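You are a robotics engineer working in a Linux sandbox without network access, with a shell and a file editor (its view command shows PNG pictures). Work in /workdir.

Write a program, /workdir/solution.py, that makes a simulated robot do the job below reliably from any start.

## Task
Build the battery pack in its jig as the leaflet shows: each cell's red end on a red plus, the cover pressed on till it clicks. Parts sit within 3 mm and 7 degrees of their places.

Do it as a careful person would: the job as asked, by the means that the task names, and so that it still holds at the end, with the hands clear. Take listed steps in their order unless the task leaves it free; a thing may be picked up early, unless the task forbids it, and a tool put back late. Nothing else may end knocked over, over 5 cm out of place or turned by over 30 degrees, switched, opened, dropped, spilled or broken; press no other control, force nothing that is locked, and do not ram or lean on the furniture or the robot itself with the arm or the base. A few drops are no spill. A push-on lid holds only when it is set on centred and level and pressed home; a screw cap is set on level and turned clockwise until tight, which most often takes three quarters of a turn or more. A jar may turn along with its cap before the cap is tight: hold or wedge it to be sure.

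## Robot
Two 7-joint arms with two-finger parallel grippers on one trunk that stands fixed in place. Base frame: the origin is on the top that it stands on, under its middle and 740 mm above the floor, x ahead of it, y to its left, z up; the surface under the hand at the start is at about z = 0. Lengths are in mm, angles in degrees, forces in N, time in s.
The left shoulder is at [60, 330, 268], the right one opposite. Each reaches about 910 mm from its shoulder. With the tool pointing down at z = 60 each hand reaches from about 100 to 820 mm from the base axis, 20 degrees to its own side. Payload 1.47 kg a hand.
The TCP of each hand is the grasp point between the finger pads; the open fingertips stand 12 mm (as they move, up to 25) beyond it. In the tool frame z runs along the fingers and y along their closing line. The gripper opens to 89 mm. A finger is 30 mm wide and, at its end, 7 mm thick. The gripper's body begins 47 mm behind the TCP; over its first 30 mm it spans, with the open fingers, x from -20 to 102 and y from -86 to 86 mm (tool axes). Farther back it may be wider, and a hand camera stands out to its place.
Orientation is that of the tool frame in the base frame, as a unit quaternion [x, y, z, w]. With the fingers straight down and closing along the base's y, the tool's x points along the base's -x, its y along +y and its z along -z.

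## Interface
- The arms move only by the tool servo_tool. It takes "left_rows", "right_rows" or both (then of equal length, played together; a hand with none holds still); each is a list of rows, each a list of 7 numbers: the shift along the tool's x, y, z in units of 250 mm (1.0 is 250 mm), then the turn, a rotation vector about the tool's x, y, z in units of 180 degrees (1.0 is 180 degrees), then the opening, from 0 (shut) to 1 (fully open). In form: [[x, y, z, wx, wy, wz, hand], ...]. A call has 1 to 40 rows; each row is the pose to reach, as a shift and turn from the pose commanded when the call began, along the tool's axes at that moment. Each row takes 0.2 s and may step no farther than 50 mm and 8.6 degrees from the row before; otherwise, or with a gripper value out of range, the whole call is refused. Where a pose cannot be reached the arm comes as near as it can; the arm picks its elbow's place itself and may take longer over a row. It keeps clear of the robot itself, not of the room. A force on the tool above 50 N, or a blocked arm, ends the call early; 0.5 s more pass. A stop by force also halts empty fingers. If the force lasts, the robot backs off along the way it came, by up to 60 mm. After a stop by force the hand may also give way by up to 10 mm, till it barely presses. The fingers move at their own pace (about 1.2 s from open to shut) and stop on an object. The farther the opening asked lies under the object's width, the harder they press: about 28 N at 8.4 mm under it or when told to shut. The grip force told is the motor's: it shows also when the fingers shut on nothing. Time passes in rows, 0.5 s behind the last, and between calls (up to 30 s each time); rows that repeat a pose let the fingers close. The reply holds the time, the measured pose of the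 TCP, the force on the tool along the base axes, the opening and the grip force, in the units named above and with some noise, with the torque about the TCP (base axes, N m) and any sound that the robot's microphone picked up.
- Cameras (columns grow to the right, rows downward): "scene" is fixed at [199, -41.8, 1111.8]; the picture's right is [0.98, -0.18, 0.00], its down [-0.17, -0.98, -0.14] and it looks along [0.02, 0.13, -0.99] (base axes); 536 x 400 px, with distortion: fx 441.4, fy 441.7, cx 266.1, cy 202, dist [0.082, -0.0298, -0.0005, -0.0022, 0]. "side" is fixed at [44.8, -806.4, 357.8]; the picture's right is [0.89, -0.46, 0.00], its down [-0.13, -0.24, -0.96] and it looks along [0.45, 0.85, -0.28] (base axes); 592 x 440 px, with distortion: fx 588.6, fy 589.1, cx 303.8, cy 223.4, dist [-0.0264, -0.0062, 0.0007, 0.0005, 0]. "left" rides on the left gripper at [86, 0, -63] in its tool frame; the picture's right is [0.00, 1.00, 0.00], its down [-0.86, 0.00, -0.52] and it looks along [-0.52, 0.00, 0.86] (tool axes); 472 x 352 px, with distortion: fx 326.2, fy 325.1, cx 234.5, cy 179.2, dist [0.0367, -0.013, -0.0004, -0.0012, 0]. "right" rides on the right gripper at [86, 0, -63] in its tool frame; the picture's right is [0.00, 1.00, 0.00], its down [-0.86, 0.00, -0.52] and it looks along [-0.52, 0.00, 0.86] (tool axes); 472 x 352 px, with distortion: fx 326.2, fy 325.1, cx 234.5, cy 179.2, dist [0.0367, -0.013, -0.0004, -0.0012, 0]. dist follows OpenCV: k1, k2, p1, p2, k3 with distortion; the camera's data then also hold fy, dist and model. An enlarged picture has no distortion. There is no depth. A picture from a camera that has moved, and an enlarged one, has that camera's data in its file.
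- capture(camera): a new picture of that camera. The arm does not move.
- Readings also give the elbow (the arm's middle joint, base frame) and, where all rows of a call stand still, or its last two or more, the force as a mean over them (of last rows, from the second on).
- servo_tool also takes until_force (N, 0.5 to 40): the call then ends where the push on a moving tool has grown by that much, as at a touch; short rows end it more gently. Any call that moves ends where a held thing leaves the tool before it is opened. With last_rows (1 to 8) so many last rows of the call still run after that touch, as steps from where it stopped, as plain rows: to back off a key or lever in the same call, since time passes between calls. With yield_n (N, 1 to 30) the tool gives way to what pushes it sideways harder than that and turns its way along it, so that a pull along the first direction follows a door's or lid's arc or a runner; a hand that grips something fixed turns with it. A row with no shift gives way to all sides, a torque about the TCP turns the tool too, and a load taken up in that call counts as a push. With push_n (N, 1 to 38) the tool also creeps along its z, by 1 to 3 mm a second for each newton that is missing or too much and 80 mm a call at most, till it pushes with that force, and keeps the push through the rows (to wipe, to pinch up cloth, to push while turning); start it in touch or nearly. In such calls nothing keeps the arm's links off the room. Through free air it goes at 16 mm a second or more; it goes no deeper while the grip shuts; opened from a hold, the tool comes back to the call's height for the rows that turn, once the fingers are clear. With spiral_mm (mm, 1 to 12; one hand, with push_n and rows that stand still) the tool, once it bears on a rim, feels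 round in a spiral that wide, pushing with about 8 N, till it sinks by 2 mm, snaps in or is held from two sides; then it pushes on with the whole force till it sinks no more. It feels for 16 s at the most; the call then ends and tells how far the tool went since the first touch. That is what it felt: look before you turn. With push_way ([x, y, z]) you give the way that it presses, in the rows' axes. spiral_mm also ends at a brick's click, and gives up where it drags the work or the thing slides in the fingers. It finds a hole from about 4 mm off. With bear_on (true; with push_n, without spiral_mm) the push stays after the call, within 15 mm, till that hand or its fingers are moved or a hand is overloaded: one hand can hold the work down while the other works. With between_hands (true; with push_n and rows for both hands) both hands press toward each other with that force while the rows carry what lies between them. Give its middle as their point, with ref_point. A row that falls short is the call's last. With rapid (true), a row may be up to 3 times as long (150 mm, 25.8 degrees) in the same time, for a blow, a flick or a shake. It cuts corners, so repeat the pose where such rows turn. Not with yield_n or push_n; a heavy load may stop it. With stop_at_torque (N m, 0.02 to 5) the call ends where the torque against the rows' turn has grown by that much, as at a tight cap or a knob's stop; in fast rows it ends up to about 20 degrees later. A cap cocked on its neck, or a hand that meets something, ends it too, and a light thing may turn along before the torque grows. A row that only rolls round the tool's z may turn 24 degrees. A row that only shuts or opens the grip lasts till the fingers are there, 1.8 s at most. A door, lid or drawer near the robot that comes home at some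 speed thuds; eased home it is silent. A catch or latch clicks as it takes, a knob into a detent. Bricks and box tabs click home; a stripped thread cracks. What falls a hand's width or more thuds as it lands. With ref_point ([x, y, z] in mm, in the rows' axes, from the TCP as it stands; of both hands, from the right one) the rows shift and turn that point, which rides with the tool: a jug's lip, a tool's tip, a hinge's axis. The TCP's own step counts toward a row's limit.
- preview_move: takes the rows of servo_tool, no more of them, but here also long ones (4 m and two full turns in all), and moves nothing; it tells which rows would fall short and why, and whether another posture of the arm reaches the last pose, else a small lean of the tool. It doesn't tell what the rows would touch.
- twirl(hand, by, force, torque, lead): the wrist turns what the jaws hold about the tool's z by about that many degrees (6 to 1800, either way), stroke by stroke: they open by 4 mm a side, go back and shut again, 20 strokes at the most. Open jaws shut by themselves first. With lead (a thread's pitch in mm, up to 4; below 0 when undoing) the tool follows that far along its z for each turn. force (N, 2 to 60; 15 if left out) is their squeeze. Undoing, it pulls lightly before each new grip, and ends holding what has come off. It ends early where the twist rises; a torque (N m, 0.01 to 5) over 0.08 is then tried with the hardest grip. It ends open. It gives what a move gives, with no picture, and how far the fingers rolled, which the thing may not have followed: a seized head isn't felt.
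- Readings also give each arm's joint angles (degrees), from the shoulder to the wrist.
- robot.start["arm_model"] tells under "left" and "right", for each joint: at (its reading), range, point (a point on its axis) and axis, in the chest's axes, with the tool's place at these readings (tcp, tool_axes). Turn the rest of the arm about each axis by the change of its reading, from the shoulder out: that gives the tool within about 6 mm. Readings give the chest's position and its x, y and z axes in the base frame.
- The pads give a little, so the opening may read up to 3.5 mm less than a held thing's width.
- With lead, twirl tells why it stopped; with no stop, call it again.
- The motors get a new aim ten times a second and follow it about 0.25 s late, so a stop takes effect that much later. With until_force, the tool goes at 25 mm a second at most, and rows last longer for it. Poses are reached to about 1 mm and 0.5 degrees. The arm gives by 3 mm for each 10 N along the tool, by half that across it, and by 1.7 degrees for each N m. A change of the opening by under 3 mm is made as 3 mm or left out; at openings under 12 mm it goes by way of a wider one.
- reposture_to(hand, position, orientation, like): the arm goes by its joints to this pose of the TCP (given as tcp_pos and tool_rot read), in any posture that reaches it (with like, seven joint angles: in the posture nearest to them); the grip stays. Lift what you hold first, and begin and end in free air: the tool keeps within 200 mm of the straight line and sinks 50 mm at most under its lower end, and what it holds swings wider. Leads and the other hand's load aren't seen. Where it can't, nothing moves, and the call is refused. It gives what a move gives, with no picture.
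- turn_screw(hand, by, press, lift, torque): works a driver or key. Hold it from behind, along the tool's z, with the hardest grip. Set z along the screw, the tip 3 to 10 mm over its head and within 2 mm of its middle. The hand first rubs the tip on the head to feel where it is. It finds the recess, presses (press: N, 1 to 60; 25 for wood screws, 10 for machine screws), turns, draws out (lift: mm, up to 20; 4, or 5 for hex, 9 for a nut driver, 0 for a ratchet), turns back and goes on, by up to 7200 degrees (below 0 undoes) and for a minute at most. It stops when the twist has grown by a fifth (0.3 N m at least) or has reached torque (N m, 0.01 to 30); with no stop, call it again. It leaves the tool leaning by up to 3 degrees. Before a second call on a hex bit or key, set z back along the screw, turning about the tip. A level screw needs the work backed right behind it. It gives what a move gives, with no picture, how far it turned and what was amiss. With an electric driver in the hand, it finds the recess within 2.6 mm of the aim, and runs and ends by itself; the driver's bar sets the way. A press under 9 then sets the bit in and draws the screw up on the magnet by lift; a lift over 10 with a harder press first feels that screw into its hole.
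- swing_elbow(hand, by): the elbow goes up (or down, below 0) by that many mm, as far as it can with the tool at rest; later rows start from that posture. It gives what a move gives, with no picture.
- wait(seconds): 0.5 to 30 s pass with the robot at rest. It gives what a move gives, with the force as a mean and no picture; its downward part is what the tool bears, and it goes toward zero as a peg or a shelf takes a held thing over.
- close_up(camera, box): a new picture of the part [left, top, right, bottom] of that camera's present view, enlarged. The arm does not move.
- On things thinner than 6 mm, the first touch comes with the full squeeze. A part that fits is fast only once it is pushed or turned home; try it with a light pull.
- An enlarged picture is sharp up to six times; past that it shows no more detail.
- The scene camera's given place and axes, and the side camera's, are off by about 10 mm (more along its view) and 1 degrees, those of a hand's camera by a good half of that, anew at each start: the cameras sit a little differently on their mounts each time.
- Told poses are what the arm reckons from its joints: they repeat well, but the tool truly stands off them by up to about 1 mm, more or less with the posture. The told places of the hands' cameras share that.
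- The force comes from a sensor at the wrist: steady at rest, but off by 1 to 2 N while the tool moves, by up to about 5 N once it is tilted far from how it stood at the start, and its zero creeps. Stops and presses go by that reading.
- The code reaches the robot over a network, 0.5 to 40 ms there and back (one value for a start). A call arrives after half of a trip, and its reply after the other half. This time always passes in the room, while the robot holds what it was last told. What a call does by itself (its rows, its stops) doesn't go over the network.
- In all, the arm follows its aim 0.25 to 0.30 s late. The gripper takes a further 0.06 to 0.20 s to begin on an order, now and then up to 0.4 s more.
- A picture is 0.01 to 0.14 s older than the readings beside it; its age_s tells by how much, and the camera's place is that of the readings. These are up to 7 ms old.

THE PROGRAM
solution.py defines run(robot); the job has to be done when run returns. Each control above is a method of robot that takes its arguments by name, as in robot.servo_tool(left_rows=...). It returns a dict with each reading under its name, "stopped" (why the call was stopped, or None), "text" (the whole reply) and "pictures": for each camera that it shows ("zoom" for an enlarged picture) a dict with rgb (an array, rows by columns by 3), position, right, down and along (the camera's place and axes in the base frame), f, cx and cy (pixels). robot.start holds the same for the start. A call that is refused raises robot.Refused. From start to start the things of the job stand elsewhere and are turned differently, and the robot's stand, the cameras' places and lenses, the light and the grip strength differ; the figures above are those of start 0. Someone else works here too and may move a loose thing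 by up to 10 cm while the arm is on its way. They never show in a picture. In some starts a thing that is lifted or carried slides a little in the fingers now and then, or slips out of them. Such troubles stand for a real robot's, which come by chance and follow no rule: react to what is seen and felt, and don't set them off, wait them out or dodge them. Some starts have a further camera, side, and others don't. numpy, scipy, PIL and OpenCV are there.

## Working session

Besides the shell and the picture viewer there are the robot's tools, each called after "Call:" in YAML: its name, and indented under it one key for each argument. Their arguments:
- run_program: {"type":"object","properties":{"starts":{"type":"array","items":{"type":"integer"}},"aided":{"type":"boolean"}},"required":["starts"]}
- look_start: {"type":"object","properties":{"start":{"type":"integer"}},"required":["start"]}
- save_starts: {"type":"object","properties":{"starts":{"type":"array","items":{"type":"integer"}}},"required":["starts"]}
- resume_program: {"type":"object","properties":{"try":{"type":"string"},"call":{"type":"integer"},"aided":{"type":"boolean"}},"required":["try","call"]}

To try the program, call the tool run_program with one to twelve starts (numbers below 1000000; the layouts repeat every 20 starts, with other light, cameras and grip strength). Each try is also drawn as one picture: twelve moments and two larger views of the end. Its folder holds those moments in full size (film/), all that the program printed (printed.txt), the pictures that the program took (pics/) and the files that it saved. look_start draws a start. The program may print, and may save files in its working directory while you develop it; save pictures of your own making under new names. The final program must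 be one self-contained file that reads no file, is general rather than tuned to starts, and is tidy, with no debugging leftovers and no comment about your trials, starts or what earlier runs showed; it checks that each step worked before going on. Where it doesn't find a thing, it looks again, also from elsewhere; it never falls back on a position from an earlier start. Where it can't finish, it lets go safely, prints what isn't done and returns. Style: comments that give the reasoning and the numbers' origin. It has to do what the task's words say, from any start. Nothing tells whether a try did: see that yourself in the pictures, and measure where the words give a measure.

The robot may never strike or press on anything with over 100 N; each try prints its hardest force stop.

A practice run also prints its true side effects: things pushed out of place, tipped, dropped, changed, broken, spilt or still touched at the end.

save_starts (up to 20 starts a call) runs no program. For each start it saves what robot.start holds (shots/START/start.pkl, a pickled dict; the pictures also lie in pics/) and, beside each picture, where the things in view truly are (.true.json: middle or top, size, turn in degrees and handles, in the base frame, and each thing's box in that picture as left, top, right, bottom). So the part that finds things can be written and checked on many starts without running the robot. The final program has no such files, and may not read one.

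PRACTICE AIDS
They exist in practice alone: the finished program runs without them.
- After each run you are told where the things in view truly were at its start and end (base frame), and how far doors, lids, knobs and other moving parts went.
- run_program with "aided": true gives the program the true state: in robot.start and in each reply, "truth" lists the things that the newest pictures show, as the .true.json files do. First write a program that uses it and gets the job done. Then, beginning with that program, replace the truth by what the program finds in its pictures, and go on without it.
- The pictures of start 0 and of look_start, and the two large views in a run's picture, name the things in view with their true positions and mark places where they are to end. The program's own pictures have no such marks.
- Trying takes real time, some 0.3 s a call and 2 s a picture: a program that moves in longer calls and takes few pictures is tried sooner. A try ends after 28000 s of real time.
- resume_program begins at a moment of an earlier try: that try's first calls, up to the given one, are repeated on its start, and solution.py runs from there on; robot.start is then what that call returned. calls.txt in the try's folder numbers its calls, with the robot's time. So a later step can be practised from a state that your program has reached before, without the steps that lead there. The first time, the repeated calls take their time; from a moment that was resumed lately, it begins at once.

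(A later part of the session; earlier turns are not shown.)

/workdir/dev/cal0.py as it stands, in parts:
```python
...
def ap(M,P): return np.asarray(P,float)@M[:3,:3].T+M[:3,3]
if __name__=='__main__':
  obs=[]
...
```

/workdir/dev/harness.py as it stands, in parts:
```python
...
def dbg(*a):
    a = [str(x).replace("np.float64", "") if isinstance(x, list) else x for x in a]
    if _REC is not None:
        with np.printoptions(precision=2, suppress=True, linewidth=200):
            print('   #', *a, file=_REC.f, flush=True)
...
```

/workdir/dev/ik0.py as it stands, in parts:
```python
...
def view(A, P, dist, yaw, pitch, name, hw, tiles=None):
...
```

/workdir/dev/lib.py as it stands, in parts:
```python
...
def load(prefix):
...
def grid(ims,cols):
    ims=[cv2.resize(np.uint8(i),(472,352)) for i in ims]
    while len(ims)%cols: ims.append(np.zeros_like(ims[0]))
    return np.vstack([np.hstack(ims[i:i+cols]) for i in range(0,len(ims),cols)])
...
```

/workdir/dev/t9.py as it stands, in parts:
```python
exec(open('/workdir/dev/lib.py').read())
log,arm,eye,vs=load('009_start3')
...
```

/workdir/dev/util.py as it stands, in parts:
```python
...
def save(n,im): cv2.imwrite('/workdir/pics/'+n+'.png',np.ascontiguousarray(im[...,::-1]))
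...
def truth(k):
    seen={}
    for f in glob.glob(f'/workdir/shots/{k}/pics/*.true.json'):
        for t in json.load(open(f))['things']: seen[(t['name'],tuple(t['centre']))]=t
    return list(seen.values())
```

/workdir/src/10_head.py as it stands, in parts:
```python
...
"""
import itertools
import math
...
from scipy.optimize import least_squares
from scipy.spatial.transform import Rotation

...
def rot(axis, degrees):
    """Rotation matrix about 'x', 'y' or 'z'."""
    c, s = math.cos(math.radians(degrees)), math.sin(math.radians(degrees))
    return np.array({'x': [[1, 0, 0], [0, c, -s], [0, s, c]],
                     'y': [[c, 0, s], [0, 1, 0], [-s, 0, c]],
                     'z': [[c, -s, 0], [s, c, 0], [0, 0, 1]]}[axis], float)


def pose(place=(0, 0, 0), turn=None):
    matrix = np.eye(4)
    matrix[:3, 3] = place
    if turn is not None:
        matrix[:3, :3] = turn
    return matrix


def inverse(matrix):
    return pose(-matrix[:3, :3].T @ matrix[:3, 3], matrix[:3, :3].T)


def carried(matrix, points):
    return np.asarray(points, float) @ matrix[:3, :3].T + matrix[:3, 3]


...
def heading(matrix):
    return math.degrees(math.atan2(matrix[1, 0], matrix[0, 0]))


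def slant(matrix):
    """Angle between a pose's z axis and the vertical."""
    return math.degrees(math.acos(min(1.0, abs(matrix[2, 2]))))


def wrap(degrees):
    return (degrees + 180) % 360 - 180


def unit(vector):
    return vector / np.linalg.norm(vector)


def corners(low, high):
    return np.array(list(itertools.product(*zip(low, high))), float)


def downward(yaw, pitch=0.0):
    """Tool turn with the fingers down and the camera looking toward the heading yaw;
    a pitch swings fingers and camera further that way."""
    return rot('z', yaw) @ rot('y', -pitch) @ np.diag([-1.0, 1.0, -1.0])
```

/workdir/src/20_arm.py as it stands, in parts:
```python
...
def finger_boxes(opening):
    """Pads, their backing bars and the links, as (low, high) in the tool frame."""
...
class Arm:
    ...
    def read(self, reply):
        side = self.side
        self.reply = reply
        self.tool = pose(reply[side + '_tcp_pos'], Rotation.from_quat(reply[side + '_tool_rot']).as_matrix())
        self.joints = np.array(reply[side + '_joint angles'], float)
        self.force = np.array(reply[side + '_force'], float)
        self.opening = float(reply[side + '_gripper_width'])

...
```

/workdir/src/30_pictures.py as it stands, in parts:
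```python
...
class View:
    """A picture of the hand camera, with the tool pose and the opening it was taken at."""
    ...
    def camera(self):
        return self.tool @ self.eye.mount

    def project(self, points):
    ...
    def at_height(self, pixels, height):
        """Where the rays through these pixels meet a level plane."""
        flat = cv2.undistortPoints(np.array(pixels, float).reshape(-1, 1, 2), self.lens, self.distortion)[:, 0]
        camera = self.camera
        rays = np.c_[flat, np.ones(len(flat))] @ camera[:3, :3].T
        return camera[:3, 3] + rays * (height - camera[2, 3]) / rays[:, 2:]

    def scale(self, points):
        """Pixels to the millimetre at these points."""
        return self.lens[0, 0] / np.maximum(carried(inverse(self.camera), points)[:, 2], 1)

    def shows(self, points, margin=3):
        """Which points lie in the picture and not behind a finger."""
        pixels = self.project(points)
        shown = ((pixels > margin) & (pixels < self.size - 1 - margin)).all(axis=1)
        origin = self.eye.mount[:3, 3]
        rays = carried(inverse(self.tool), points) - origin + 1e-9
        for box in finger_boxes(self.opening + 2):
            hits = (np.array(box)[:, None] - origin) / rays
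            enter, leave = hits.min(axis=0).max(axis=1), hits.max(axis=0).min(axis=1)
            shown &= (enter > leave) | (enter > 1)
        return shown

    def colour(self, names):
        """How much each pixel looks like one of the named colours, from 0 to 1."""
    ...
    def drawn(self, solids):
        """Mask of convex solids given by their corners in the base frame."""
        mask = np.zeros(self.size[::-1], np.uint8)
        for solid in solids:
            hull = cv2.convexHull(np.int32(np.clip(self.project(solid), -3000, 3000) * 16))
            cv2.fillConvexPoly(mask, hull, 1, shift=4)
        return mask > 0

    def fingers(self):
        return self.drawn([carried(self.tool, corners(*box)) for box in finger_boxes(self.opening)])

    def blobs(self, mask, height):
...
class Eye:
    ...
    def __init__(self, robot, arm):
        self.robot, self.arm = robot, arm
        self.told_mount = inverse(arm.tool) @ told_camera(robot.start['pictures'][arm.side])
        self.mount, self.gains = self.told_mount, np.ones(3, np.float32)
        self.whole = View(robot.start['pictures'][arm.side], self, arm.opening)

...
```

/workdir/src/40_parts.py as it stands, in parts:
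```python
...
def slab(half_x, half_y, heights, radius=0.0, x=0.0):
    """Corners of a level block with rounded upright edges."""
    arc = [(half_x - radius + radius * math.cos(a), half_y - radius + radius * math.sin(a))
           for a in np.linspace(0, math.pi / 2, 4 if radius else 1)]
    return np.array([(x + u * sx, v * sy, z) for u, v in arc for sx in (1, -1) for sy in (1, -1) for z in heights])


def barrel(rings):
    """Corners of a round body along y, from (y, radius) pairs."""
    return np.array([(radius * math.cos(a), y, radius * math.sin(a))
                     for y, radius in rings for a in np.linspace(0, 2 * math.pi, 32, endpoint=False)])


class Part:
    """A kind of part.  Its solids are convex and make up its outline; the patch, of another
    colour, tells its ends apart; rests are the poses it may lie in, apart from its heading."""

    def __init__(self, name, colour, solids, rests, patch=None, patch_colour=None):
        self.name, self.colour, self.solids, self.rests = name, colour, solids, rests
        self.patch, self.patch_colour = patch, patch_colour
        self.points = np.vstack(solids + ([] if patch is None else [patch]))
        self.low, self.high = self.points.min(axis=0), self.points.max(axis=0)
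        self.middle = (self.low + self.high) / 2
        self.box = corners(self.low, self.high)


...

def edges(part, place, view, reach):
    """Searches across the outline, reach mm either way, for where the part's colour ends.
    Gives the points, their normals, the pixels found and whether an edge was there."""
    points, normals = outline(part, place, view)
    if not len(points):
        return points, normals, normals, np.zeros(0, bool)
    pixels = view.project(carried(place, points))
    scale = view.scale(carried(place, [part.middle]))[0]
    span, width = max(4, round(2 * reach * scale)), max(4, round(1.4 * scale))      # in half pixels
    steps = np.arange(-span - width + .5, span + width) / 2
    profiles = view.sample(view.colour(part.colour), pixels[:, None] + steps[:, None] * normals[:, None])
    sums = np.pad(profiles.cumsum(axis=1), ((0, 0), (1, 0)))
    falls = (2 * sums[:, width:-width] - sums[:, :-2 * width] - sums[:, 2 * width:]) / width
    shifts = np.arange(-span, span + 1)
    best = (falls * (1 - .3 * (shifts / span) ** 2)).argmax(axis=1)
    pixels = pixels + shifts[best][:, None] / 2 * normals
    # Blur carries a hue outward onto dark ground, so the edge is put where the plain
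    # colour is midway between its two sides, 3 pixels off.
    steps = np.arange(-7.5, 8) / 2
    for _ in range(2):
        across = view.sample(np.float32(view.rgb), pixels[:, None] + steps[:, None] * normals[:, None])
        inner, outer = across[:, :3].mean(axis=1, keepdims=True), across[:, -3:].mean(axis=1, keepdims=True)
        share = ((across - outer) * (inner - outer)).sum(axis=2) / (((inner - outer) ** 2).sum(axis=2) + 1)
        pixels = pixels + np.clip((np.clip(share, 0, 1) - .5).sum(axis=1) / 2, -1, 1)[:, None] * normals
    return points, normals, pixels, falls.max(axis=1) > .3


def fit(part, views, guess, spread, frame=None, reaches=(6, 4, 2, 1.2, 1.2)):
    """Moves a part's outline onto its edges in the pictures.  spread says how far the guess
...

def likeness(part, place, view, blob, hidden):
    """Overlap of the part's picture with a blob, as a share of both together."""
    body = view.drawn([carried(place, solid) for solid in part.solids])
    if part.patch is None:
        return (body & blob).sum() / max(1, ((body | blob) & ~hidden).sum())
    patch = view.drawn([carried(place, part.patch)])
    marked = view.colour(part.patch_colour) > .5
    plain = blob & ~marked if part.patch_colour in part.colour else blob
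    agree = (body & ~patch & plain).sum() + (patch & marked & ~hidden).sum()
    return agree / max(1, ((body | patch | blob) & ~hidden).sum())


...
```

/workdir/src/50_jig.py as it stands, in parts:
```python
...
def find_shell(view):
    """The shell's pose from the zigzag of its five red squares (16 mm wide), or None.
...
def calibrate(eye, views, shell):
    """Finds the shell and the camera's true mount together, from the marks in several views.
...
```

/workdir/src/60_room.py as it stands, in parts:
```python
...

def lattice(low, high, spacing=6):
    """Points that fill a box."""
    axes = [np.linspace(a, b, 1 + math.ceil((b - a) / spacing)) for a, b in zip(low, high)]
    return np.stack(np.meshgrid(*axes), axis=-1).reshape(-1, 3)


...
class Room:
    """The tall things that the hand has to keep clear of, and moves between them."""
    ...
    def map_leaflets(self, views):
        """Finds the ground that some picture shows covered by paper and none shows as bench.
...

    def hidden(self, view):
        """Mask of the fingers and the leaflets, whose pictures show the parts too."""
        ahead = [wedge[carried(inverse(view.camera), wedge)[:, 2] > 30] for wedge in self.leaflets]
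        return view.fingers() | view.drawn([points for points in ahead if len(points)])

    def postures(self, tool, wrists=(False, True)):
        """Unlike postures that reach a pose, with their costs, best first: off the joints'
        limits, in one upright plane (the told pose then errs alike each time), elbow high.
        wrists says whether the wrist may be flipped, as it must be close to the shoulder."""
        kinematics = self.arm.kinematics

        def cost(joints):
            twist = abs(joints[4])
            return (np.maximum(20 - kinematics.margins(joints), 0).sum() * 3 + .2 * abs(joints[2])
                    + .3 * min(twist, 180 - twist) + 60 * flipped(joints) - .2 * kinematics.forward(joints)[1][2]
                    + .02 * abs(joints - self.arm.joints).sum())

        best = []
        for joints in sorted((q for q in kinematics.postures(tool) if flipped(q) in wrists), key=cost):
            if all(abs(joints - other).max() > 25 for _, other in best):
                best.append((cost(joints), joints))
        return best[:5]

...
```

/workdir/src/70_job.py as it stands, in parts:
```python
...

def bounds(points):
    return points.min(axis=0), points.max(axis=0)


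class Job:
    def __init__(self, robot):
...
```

View /workdir/pics/m.png

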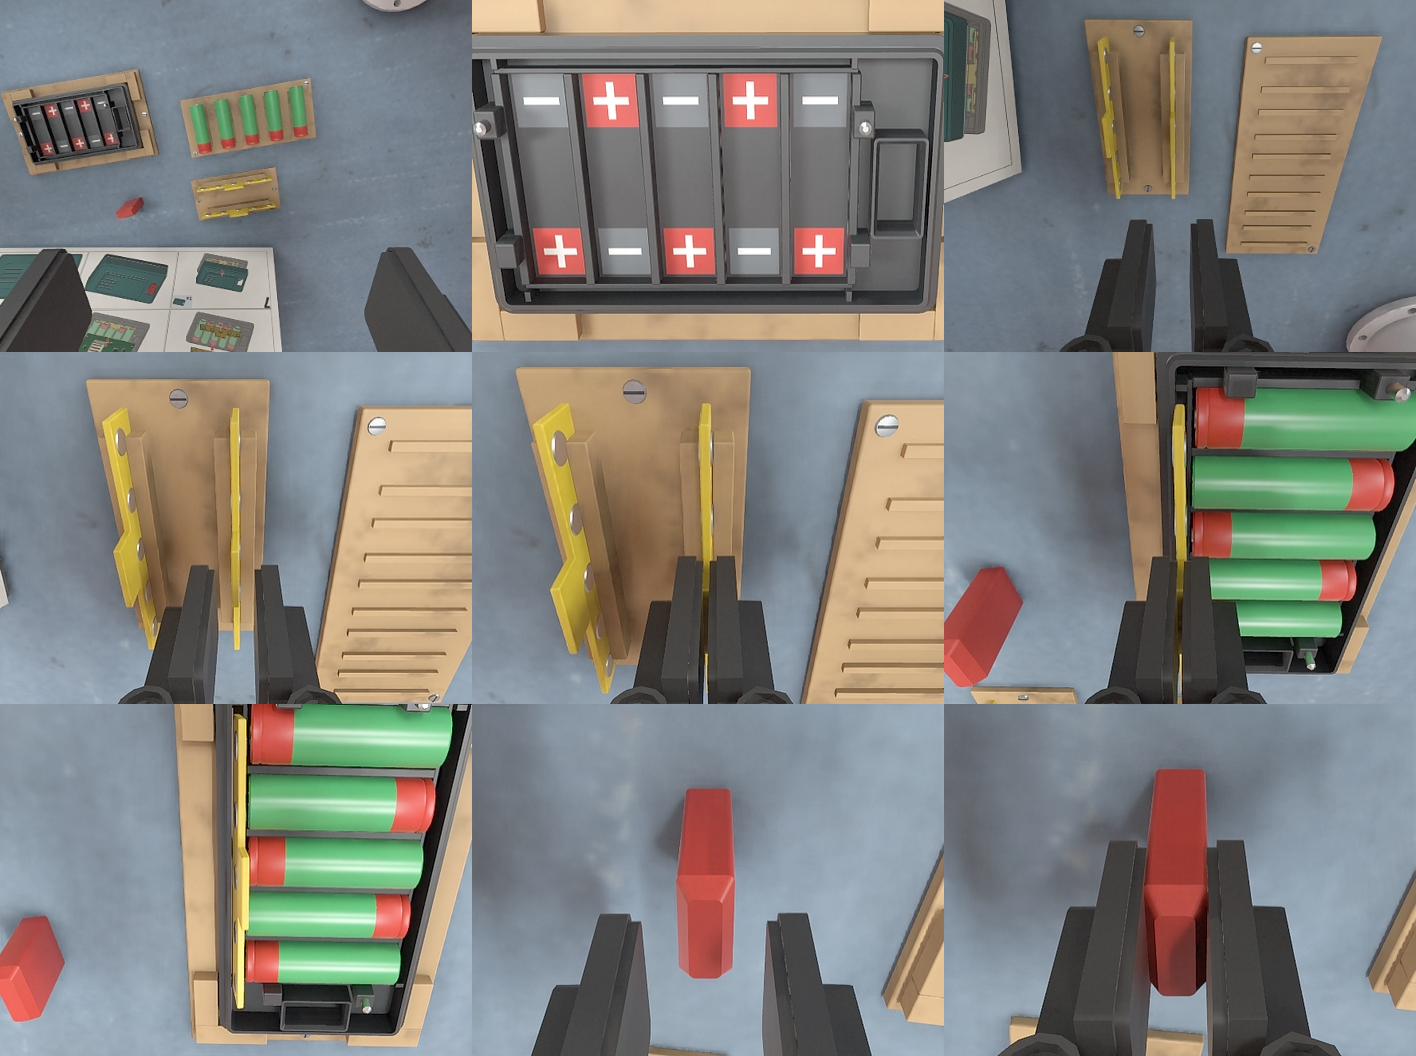

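```bash
cd /workdir && cp -r src dev/src_v1 && python3 - <<'E'
import re
p='src/40_parts.py'; s=open(p).read()
a=s.index('class Part:'); b=s.index('def edges(')
s=s[:a]+'''def lattice(low, high, spacing):
    """Points that fill a box."""
    axes = [np.linspace(a, b, 1 + math.ceil((b - a) / spacing)) for a, b in zip(low, high)]
    return np.stack(np.meshgrid(*axes), axis=-1).reshape(-1, 3)


def filling(solid, spacing):
    """Points that fill a convex solid."""
    points, faces = lattice(*bounds(solid), spacing), ConvexHull(solid).equations
    return np.vstack([solid, points[(points @ faces[:, :3].T + faces[:, 3]).max(axis=1) < .3]])


class Part:
    """A kind of part.  Its solids are convex and make up its outline; the patch, of another
    colour, tells its ends apart; rests are the poses it may lie in, apart from its heading,
    the usual one first."""

    def __init__(self, name, colour, solids, rests, patch=None, patch_colour=None):
        self.name, self.colour, self.solids, self.rests = name, colour, solids, rests
        self.patches, self.patch_colour = [] if patch is None else [patch], patch_colour
        self.low, self.high = bounds(np.vstack(solids + self.patches))
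        self.middle = (self.low + self.high) / 2
        self.box = corners(self.low, self.high)
        spacing = 3 if min(self.high - self.low) < 30 else 5      # both finer than a fingertip
        self.bulk = np.vstack([filling(solid, spacing) for solid in solids + self.patches])


CELL = Part('cell', 'green red', [barrel([(-32.5, 8.6), (-31.7, 9.3), (31.7, 9.3), (32.5, 8.6)])],
            rests=[pose((0, 0, 15.3))],      # in the rack
            patch=barrel([(18.8, 9.3), (32.5, 9.3)]), patch_colour='red')
STRIP = Part('contact strip', 'yellow', [slab(53, 1.2, (0, 19)), slab(13, 1.2, (18, 32))],
             rests=[pose((0, 0, 4)), pose((0, 16, 1.6), rot('x', 90))])      # in the stand, flat
BOARD = Part('circuit board', 'green', [slab(61.7, 28, (0, 2))], rests=[pose()],
             patch=slab(15, 17, (2, 13), x=23.5), patch_colour='white')
BUTTON = Part('release button', 'red', [np.vstack([slab(6, 13, (0, 42)), slab(3, 10, (46,))])],
              rests=[pose(), pose((-23, 0, 6), rot('y', 90)), pose((0, 23, 13), rot('x', 90))])
COVER = Part('cover', 'teal', [np.vstack([slab(76, 43.5, (0, 27), 5), slab(73, 40.5, (30,), 4)]),
                               slab(48, 23.2, (30, 42), x=8)],
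             rests=[pose()], patch=slab(8, 15.2, (29.8, 30), x=-60.4), patch_colour='dark red')


def covers(points, point, margin=0):
    """Whether a point lies over or under the solid that these points span."""
    hull = cv2.convexHull(np.float32(points[:, :2]))
    return cv2.pointPolygonTest(hull, (float(point[0]), float(point[1])), True) > -margin


def sunk(part, place, view):
    """The height below which a part is hidden by what it stands in."""
    rim, level = view.eye.jig
    if rim is not None and covers(rim, carried(place, part.middle)):
        return level
    return 14.0 if part is STRIP and slant(place) < 30 else -np.inf      # the rails of the stand


def outline(part, place, view):
    """Points, 2 mm apart, on the visible border of the part's colour, and for each the
    direction in the picture that leads out of it."""
    shapes = part.solids + [patch for patch in part.patches if part.patch_colour not in part.colour]
    flats = [np.float32(view.project(carried(place, shape))) for shape in shapes]
    hulls = [cv2.convexHull(flat, returnPoints=False)[:, 0] for flat in flats]
    points, normals = [], []
    for k, (shape, flat, hull) in enumerate(zip(shapes, flats, hulls)):
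        inward = k == len(part.solids)
        for a, b in zip(hull, np.roll(hull, -1)):
            count = max(1, round(np.linalg.norm(shape[b] - shape[a]) / 2))
            edge = shape[a] + np.outer((np.arange(count) + .5) / count, shape[b] - shape[a])
            normal = unit(np.array([flat[b, 1] - flat[a, 1], flat[a, 0] - flat[b, 0]]) + 1e-9)
            for point, pixel in zip(edge, view.project(carried(place, edge)) + normal):
                if inward == any(cv2.pointPolygonTest(flats[other][hulls[other]], tuple(pixel), False) > 0
                                 for other in range(len(shapes)) if other != k):
                    points.append(point)
                    normals.append(-normal if inward else normal)
    points, normals = np.array(points), np.array(normals)
    placed = carried(place, points)
    shown = view.shows(placed) & (placed[:, 2] > sunk(part, place, view))
    return points[shown], normals[shown]


'''+s[b:]
a=s.index('def likeness(')
s=s[:a]+'''def stencils(part, place, view):
    """Where a picture would show the part's plain colour, its patch, and 4 mm around it."""
    least = (-np.inf, -np.inf, sunk(part, place, view))
    body, patch = (view.drawn([np.maximum(carried(place, shape), least) for shape in shapes])
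                   for shapes in (part.solids, part.patches))
    size = 1 + 2 * round(4 * view.scale(carried(place, [part.middle]))[0])
    whole = body | patch
    return np.dstack([body & ~patch, patch, (cv2.dilate(np.uint8(whole), np.ones((size, size))) > 0) & ~whole])


def evidence(part, view):
    """How well each pixel suits each of the three stencils; a hidden one suits half."""
    own = view.colour(part.colour)
    marked = view.colour(part.patch_colour) if part.patches else 0 * own
    layers = np.dstack([own * (1 - marked), marked, 1 - own])
    layers[view.hidden] = .5
    return layers


def likeness(part, place, view):
    """How much a picture looks like the part at this place, up to 1.  A missing patch or more
    of its colour all round makes it something else; what is out of sight counts half."""
    masks = stencils(part, place, view)
    plain, patch, clear = ((evidence(part, view) * masks).sum(axis=(0, 1)) + .5) / (masks.sum(axis=(0, 1)) + 1)
    seen = view.shows(carried(place, part.box)).mean()
    return plain * (.3 + .7 * patch if part.patches else 1) * (.3 + .7 * clear) * (.6 + .4 * seen)


def match(part, rest, view, layers, blob):
    """The pose, lying like rest, whose stencils suit a blob best: tried every 10 degrees."""
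    x, y, width, height = cv2.boundingRect(np.uint8(blob))
    middle, pixel = carried(rest, part.middle), np.array([x + width // 2, y + height // 2])
    ground, best = view.at_height(pixel, middle[2])[0], (-1, None)
    for yaw in range(0, 360, 10):
        turned = pose(turn=rot('z', yaw)) @ pose(-middle) @ rest
        masks = stencils(part, pose(ground) @ turned, view)
        left, top, across, down = cv2.boundingRect(np.uint8(masks.any(axis=2)))
        if not across:
            continue
        kernel = masks[top:top + down, left:left + across]
        kernel = np.float32(kernel * (1, .5, .7) / (kernel.sum(axis=(0, 1)) + 1))
        corner = np.array([x + left, y + top]) - pixel
        window = cv2.warpAffine(layers, np.c_[np.eye(2), -corner], (width + across - 1, height + down - 1),
                                flags=cv2.INTER_NEAREST, borderValue=(.5, .5, .5))
        _, score, _, (u, v) = cv2.minMaxLoc(cv2.matchTemplate(window, kernel, cv2.TM_CCORR))
        if score > best[0]:
            best = score, pose(view.at_height((x + u, y + v), middle[2])[0]) @ turned
    return best[1]


def sightings(part, view):
    """Poses in which a picture shows this kind of part, each with a score up to 1.  Parts that
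    touch make one blob, so each find is rubbed out and the rest is searched again."""
    layers, sides, found = evidence(part, view), np.sort(part.high - part.low), []
    mask = cv2.morphologyEx(np.uint8(layers[..., 2] < .5), cv2.MORPH_CLOSE, np.ones((5, 5)))      # labels, discs
    blobs = list(view.blobs(mask, 10))
    while blobs:
        blob, _, area = blobs.pop()
        if not max(120, .25 * sides[0] * sides[1]) < area < 10 * sides[1] * sides[2]:
            continue
        tries = []
        for rest in part.rests:
            place, support = fit(part, [view], match(part, rest, view, layers, blob),
                                 (10, 10, .05, .05, .05, 8), reaches=(6, 4, 3, 2))
            tries.append((likeness(part, place, view) * (.7 + .3 * support), place))
        score, place = max(tries, key=lambda entry: entry[0])
        explained = stencils(part, place, view)[..., :2].any(axis=2)
        if score > .3 and (explained & blob).sum() > .4 * explained.sum():
            found += tries
            layers[explained] = 0, 0, 1
            blobs += view.blobs(cv2.morphologyEx(np.uint8(blob & ~explained), cv2.MORPH_OPEN, np.ones((5, 5))), 10)
    return found


def levelled(part, place):
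    """A cell looks the same however it has rolled: its pose with the x axis level."""
    if part is not CELL:
        return place
    across = unit(np.cross(place[:3, 1], (0, 0, 1)))
    return pose(place[:3, 3], np.c_[across, place[:3, 1], np.cross(across, place[:3, 1])])


def settle(part, views, guess):
    """A part's whole pose from pictures of two sides, and its score.  It may lie on something,
    so it is first tried at other heights along the first line of sight."""
    middle = carried(guess, part.middle)
    ray = views[0].camera[:3, 3] - middle
    heights = (0, -6, 6, 12, 18, 24, 30, 36) if len(views) > 1 else (0,)
    place = max((pose(ray / ray[2] * height) @ guess for height in heights),
                key=lambda place: likeness(part, place, views[-1]) - .002 * abs(place[2, 3] - guess[2, 3]))
    spread = (6, 6, 6, 10, .01 if part is CELL else 10, 8)
    place, support = fit(part, views, place, spread, place @ pose(part.middle), reaches=(8, 6, 4, 3, 2, 1.2, 1.2))
    place = levelled(part, place)
    for rest in part.rests:      # a pose within the fit's scatter of a rest is that rest
        turn = place[:3, :3] @ rest[:3, :3].T
        middle, usual = carried(place, part.middle), carried(rest, part.middle)
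        if turn[2, 2] > math.cos(math.radians(4)) and abs(middle[2] - usual[2]) < 2:
            flat = pose((*middle[:2], usual[2]), rot('z', heading(turn))) @ pose(-usual) @ rest
            place, support = fit(part, views, flat, (3, 3, .05, .05, .05, 3), reaches=(2, 1.2, 1.2))
    return np.mean([likeness(part, place, view) for view in views]) * (.5 + .5 * support), place
'''
open(p,'w').write(s)

p='src/10_head.py'; s=open(p).read()
s=s.replace("from scipy.spatial.transform","from scipy.spatial import ConvexHull\nfrom scipy.spatial.transform")
s=s.replace('''def downward(''','''def bounds(points):
    return points.min(axis=0), points.max(axis=0)


def downward(''')
open(p,'w').write(s)

p='src/30_pictures.py'; s=open(p).read()
s=s.replace("for box in finger_boxes(self.opening + 2):","for box in finger_boxes(self.opening - .5):")
s=s.replace('''    def fingers(self):
        return self.drawn([carried(self.tool, corners(*box)) for box in finger_boxes(self.opening)])
''','''    @functools.cached_property
    def hidden(self):
        """Mask of the fingers and of the leaflets, whose pictures show the parts too."""
        ahead = [wedge[carried(inverse(self.camera), wedge)[:, 2] > 30] for wedge in self.eye.leaflets]
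        fingers = [carried(self.tool, corners(*box)) for box in finger_boxes(self.opening)]
        return self.drawn(fingers + [points for points in ahead if len(points)])
''')
s=s.replace('''        self.whole = View(''','''        self.leaflets = []          # as clouds of points
        self.jig = None, 0.0        # the shell's rim, and the height to which it is filled
        self.whole = View(''')
open(p,'w').write(s)
p='src/10_head.py'; s=open(p).read()
s=s.replace("import itertools","import functools\nimport itertools")
open(p,'w').write(s)

p='src/60_room.py'; s=open(p).read()
a=s.index('def lattice'); b=s.index('def gap')
s=s[:a]+s[b:]
a=s.index('    def hidden'); b=s.index('    def postures')
s=s[:a]+s[b:]
open(p,'w').write(s)
E
cat > dev/t20.py <<'E'
exec(open('/workdir/dev/lib.py').read())
import time
from util import truth
PARTS=[CELL,STRIP,BOARD,BUTTON,COVER]
def prep(run):
    log,arm,eye,views=load(run)
    room=Room(arm,[arm.kinematics.shoulder,np.array([60,330,268.])])
    shell=[s for v in views[:5] if (s:=find_shell(v)) is not None][0]
    shell,sc=calibrate(eye,views[5:10],shell)
    room.map_leaflets(views[:5]); eye.leaflets=room.leaflets
    return log,arm,eye,views,room,shell
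if __name__=='__main__':
  for run in sys.argv[1:]:
    log,arm,eye,views,room,shell=prep(run)
    T=truth(int(run.split('start')[1])%20); t0=time.time()
    for part in PARTS:
        good={};bad=[]
        for v in views[:5]:
            for sc,pl in sightings(part,v):
                c=carried(pl,part.middle)
                ts=[t for t in T if t['name'].endswith(part.name.split()[-1])]
                t=min(ts,key=lambda t:np.linalg.norm(c-t['centre'])); e=np.linalg.norm(c-t['centre'])
                dy=wrap(heading(pl)-t['yaw']); dy=(dy+90)%180-90 if part in(STRIP,BUTTON) else dy
                if e<8 and abs(dy)<15 and slant(pl)<5: good.setdefault(tuple(t['centre']),[]).append(f'{sc:.2f}/{e:.0f}')
                elif sc>.4: bad.append((round(sc,2),'shell' if np.linalg.norm(c[:2]-shell[:2,3])<80 else int(e),int(slant(pl)),int(dy)))
        print(run,part.name,[' '.join(g) for g in good.values()],'BAD',str(sorted(bad,key=lambda b:-b[0])[:4]).replace('np.float64',''))
    print('time',round(time.time()-t0,1))
E
python3 dev/t20.py 010_start1 010_start0 010_start3
```

```text
010_start1 cell ['0.65/2 0.70/0', '0.74/3 0.73/1', '0.70/4 0.73/1', '0.66/4 0.73/2', '0.72/1'] BAD []
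010_start1 contact strip ['0.55/5 0.64/2 0.51/2', '0.68/4 0.66/2 0.60/1'] BAD []
010_start1 circuit board ['0.62/2 0.64/1'] BAD []
010_start1 release button ['0.56/5 0.78/3 0.73/1 0.74/2'] BAD [((0.61), 15, 89, 1), ((0.57), 13, 89, 13), ((0.53), 22, 89, -63), ((0.45), 17, 89, 83)]
010_start1 cover ['0.55/1 0.37/4'] BAD []
time 19.8
010_start0 cell ['0.69/3', '0.73/3', '0.70/3', '0.73/2', '0.74/4'] BAD []
010_start0 contact strip ['0.55/2 0.62/3', '0.53/2 0.69/2'] BAD []
010_start0 circuit board ['0.69/2 0.57/1 0.63/1 0.48/1 0.47/1'] BAD []
010_start0 release button ['0.74/3 0.60/2 0.70/1'] BAD [((0.67), 24, 89, 73), ((0.49), 17, 89, 43), ((0.46), 10, 89, 13)]
010_start0 cover ['0.45/1 0.43/2'] BAD []
time 15.1
010_start3 cell ['0.62/1 0.68/1', '0.64/2 0.69/1', '0.67/2 0.71/1', '0.63/2 0.69/1', '0.68/1'] BAD []
010_start3 contact strip ['0.52/2 0.60/1 0.61/1', '0.65/3 0.68/1 0.65/1'] BAD []
010_start3 circuit board ['0.71/2 0.72/1 0.61/1 0.66/1 0.41/1'] BAD []
010_start3 release button ['0.70/2 0.59/2'] BAD [((0.44), 307, 0, 16), ((0.43), 10, 89, -17), ((0.41), 331, 0, 29), ((0.41), 353, 89, -68)]
010_start3 cover ['0.51/2'] BAD []
time 21.3
```

```bash
cd /workdir && ls runs; cat > /tmp/a.py <<'E'
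__name__='x'
exec(open('/workdir/dev/t20.py').read())
ims=[]
for run in ('010_start1','010_start0','010_start3','010_start16'):
    log,arm,eye,views,room,shell=prep(run)
    best=max(((sc,i,pl) for i,v in enumerate(views[:5]) for sc,pl in sightings(COVER,v)),key=lambda e:e[0])
    v=views[best[1]]; pl=best[2]; m=stencils(COVER,pl,v); E=evidence(COVER,v)
    print(run,best[0],(E*m).sum((0,1))/m.sum((0,1)), v.rgb[m[...,1]].mean(0), np.median(v.rgb.reshape(-1,3),0))
    c=v.project(carried(pl,[COVER.middle]))[0].astype(int)
    def crop(im): return cv2.resize(cv2.getRectSubPix(np.uint8(im),(180,134),(float(c[0]),float(c[1]))),(472,352),interpolation=cv2.INTER_NEAREST)
    ims+=[crop(v.rgb),crop(E*255),crop(m*255)]
save('m',cv2.resize(grid(ims,3),None,fx=.7,fy=.7))
E
python3 /tmp/a.py
```

```text
002_start0
003_start0
004_start3
005_start3
006_start3
007_start16
008_start0
008_start1
008_start10
008_start15
008_start16
008_start19
008_start3
008_start7
009_start3
010_start0
010_start1
010_start16
010_start3
010_start1 0.5519471736471234 [0.83 0.81 0.85] [29.77 39.8  42.85] [ 97. 112. 126.]
010_start0 0.4511965811383821 [0.72 0.76 0.98] [27.88 31.12 31.55] [81. 82. 88.]
010_start3 0.5072210817397544 [0.85 0.68 0.88] [42.21 53.03 56.33] [ 86.  98. 110.]
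010_start16 0.35492237482766603 [0.79  nan 0.84] [nan nan nan] [ 89.  97. 112.]/tmp/a.py:8: RuntimeWarning: invalid value encountered in divide
  print(run,best[0],(E*m).sum((0,1))/m.sum((0,1)), v.rgb[m[...,1]].mean(0), np.median(v.rgb.reshape(-1,3),0))
/tmp/a.py:8: RuntimeWarning: Mean of empty slice.
  print(run,best[0],(E*m).sum((0,1))/m.sum((0,1)), v.rgb[m[...,1]].mean(0), np.median(v.rgb.reshape(-1,3),0))
numpy/_core/_methods.py:136: RuntimeWarning: invalid value encountered in divide
  ret = um.true_divide(
```

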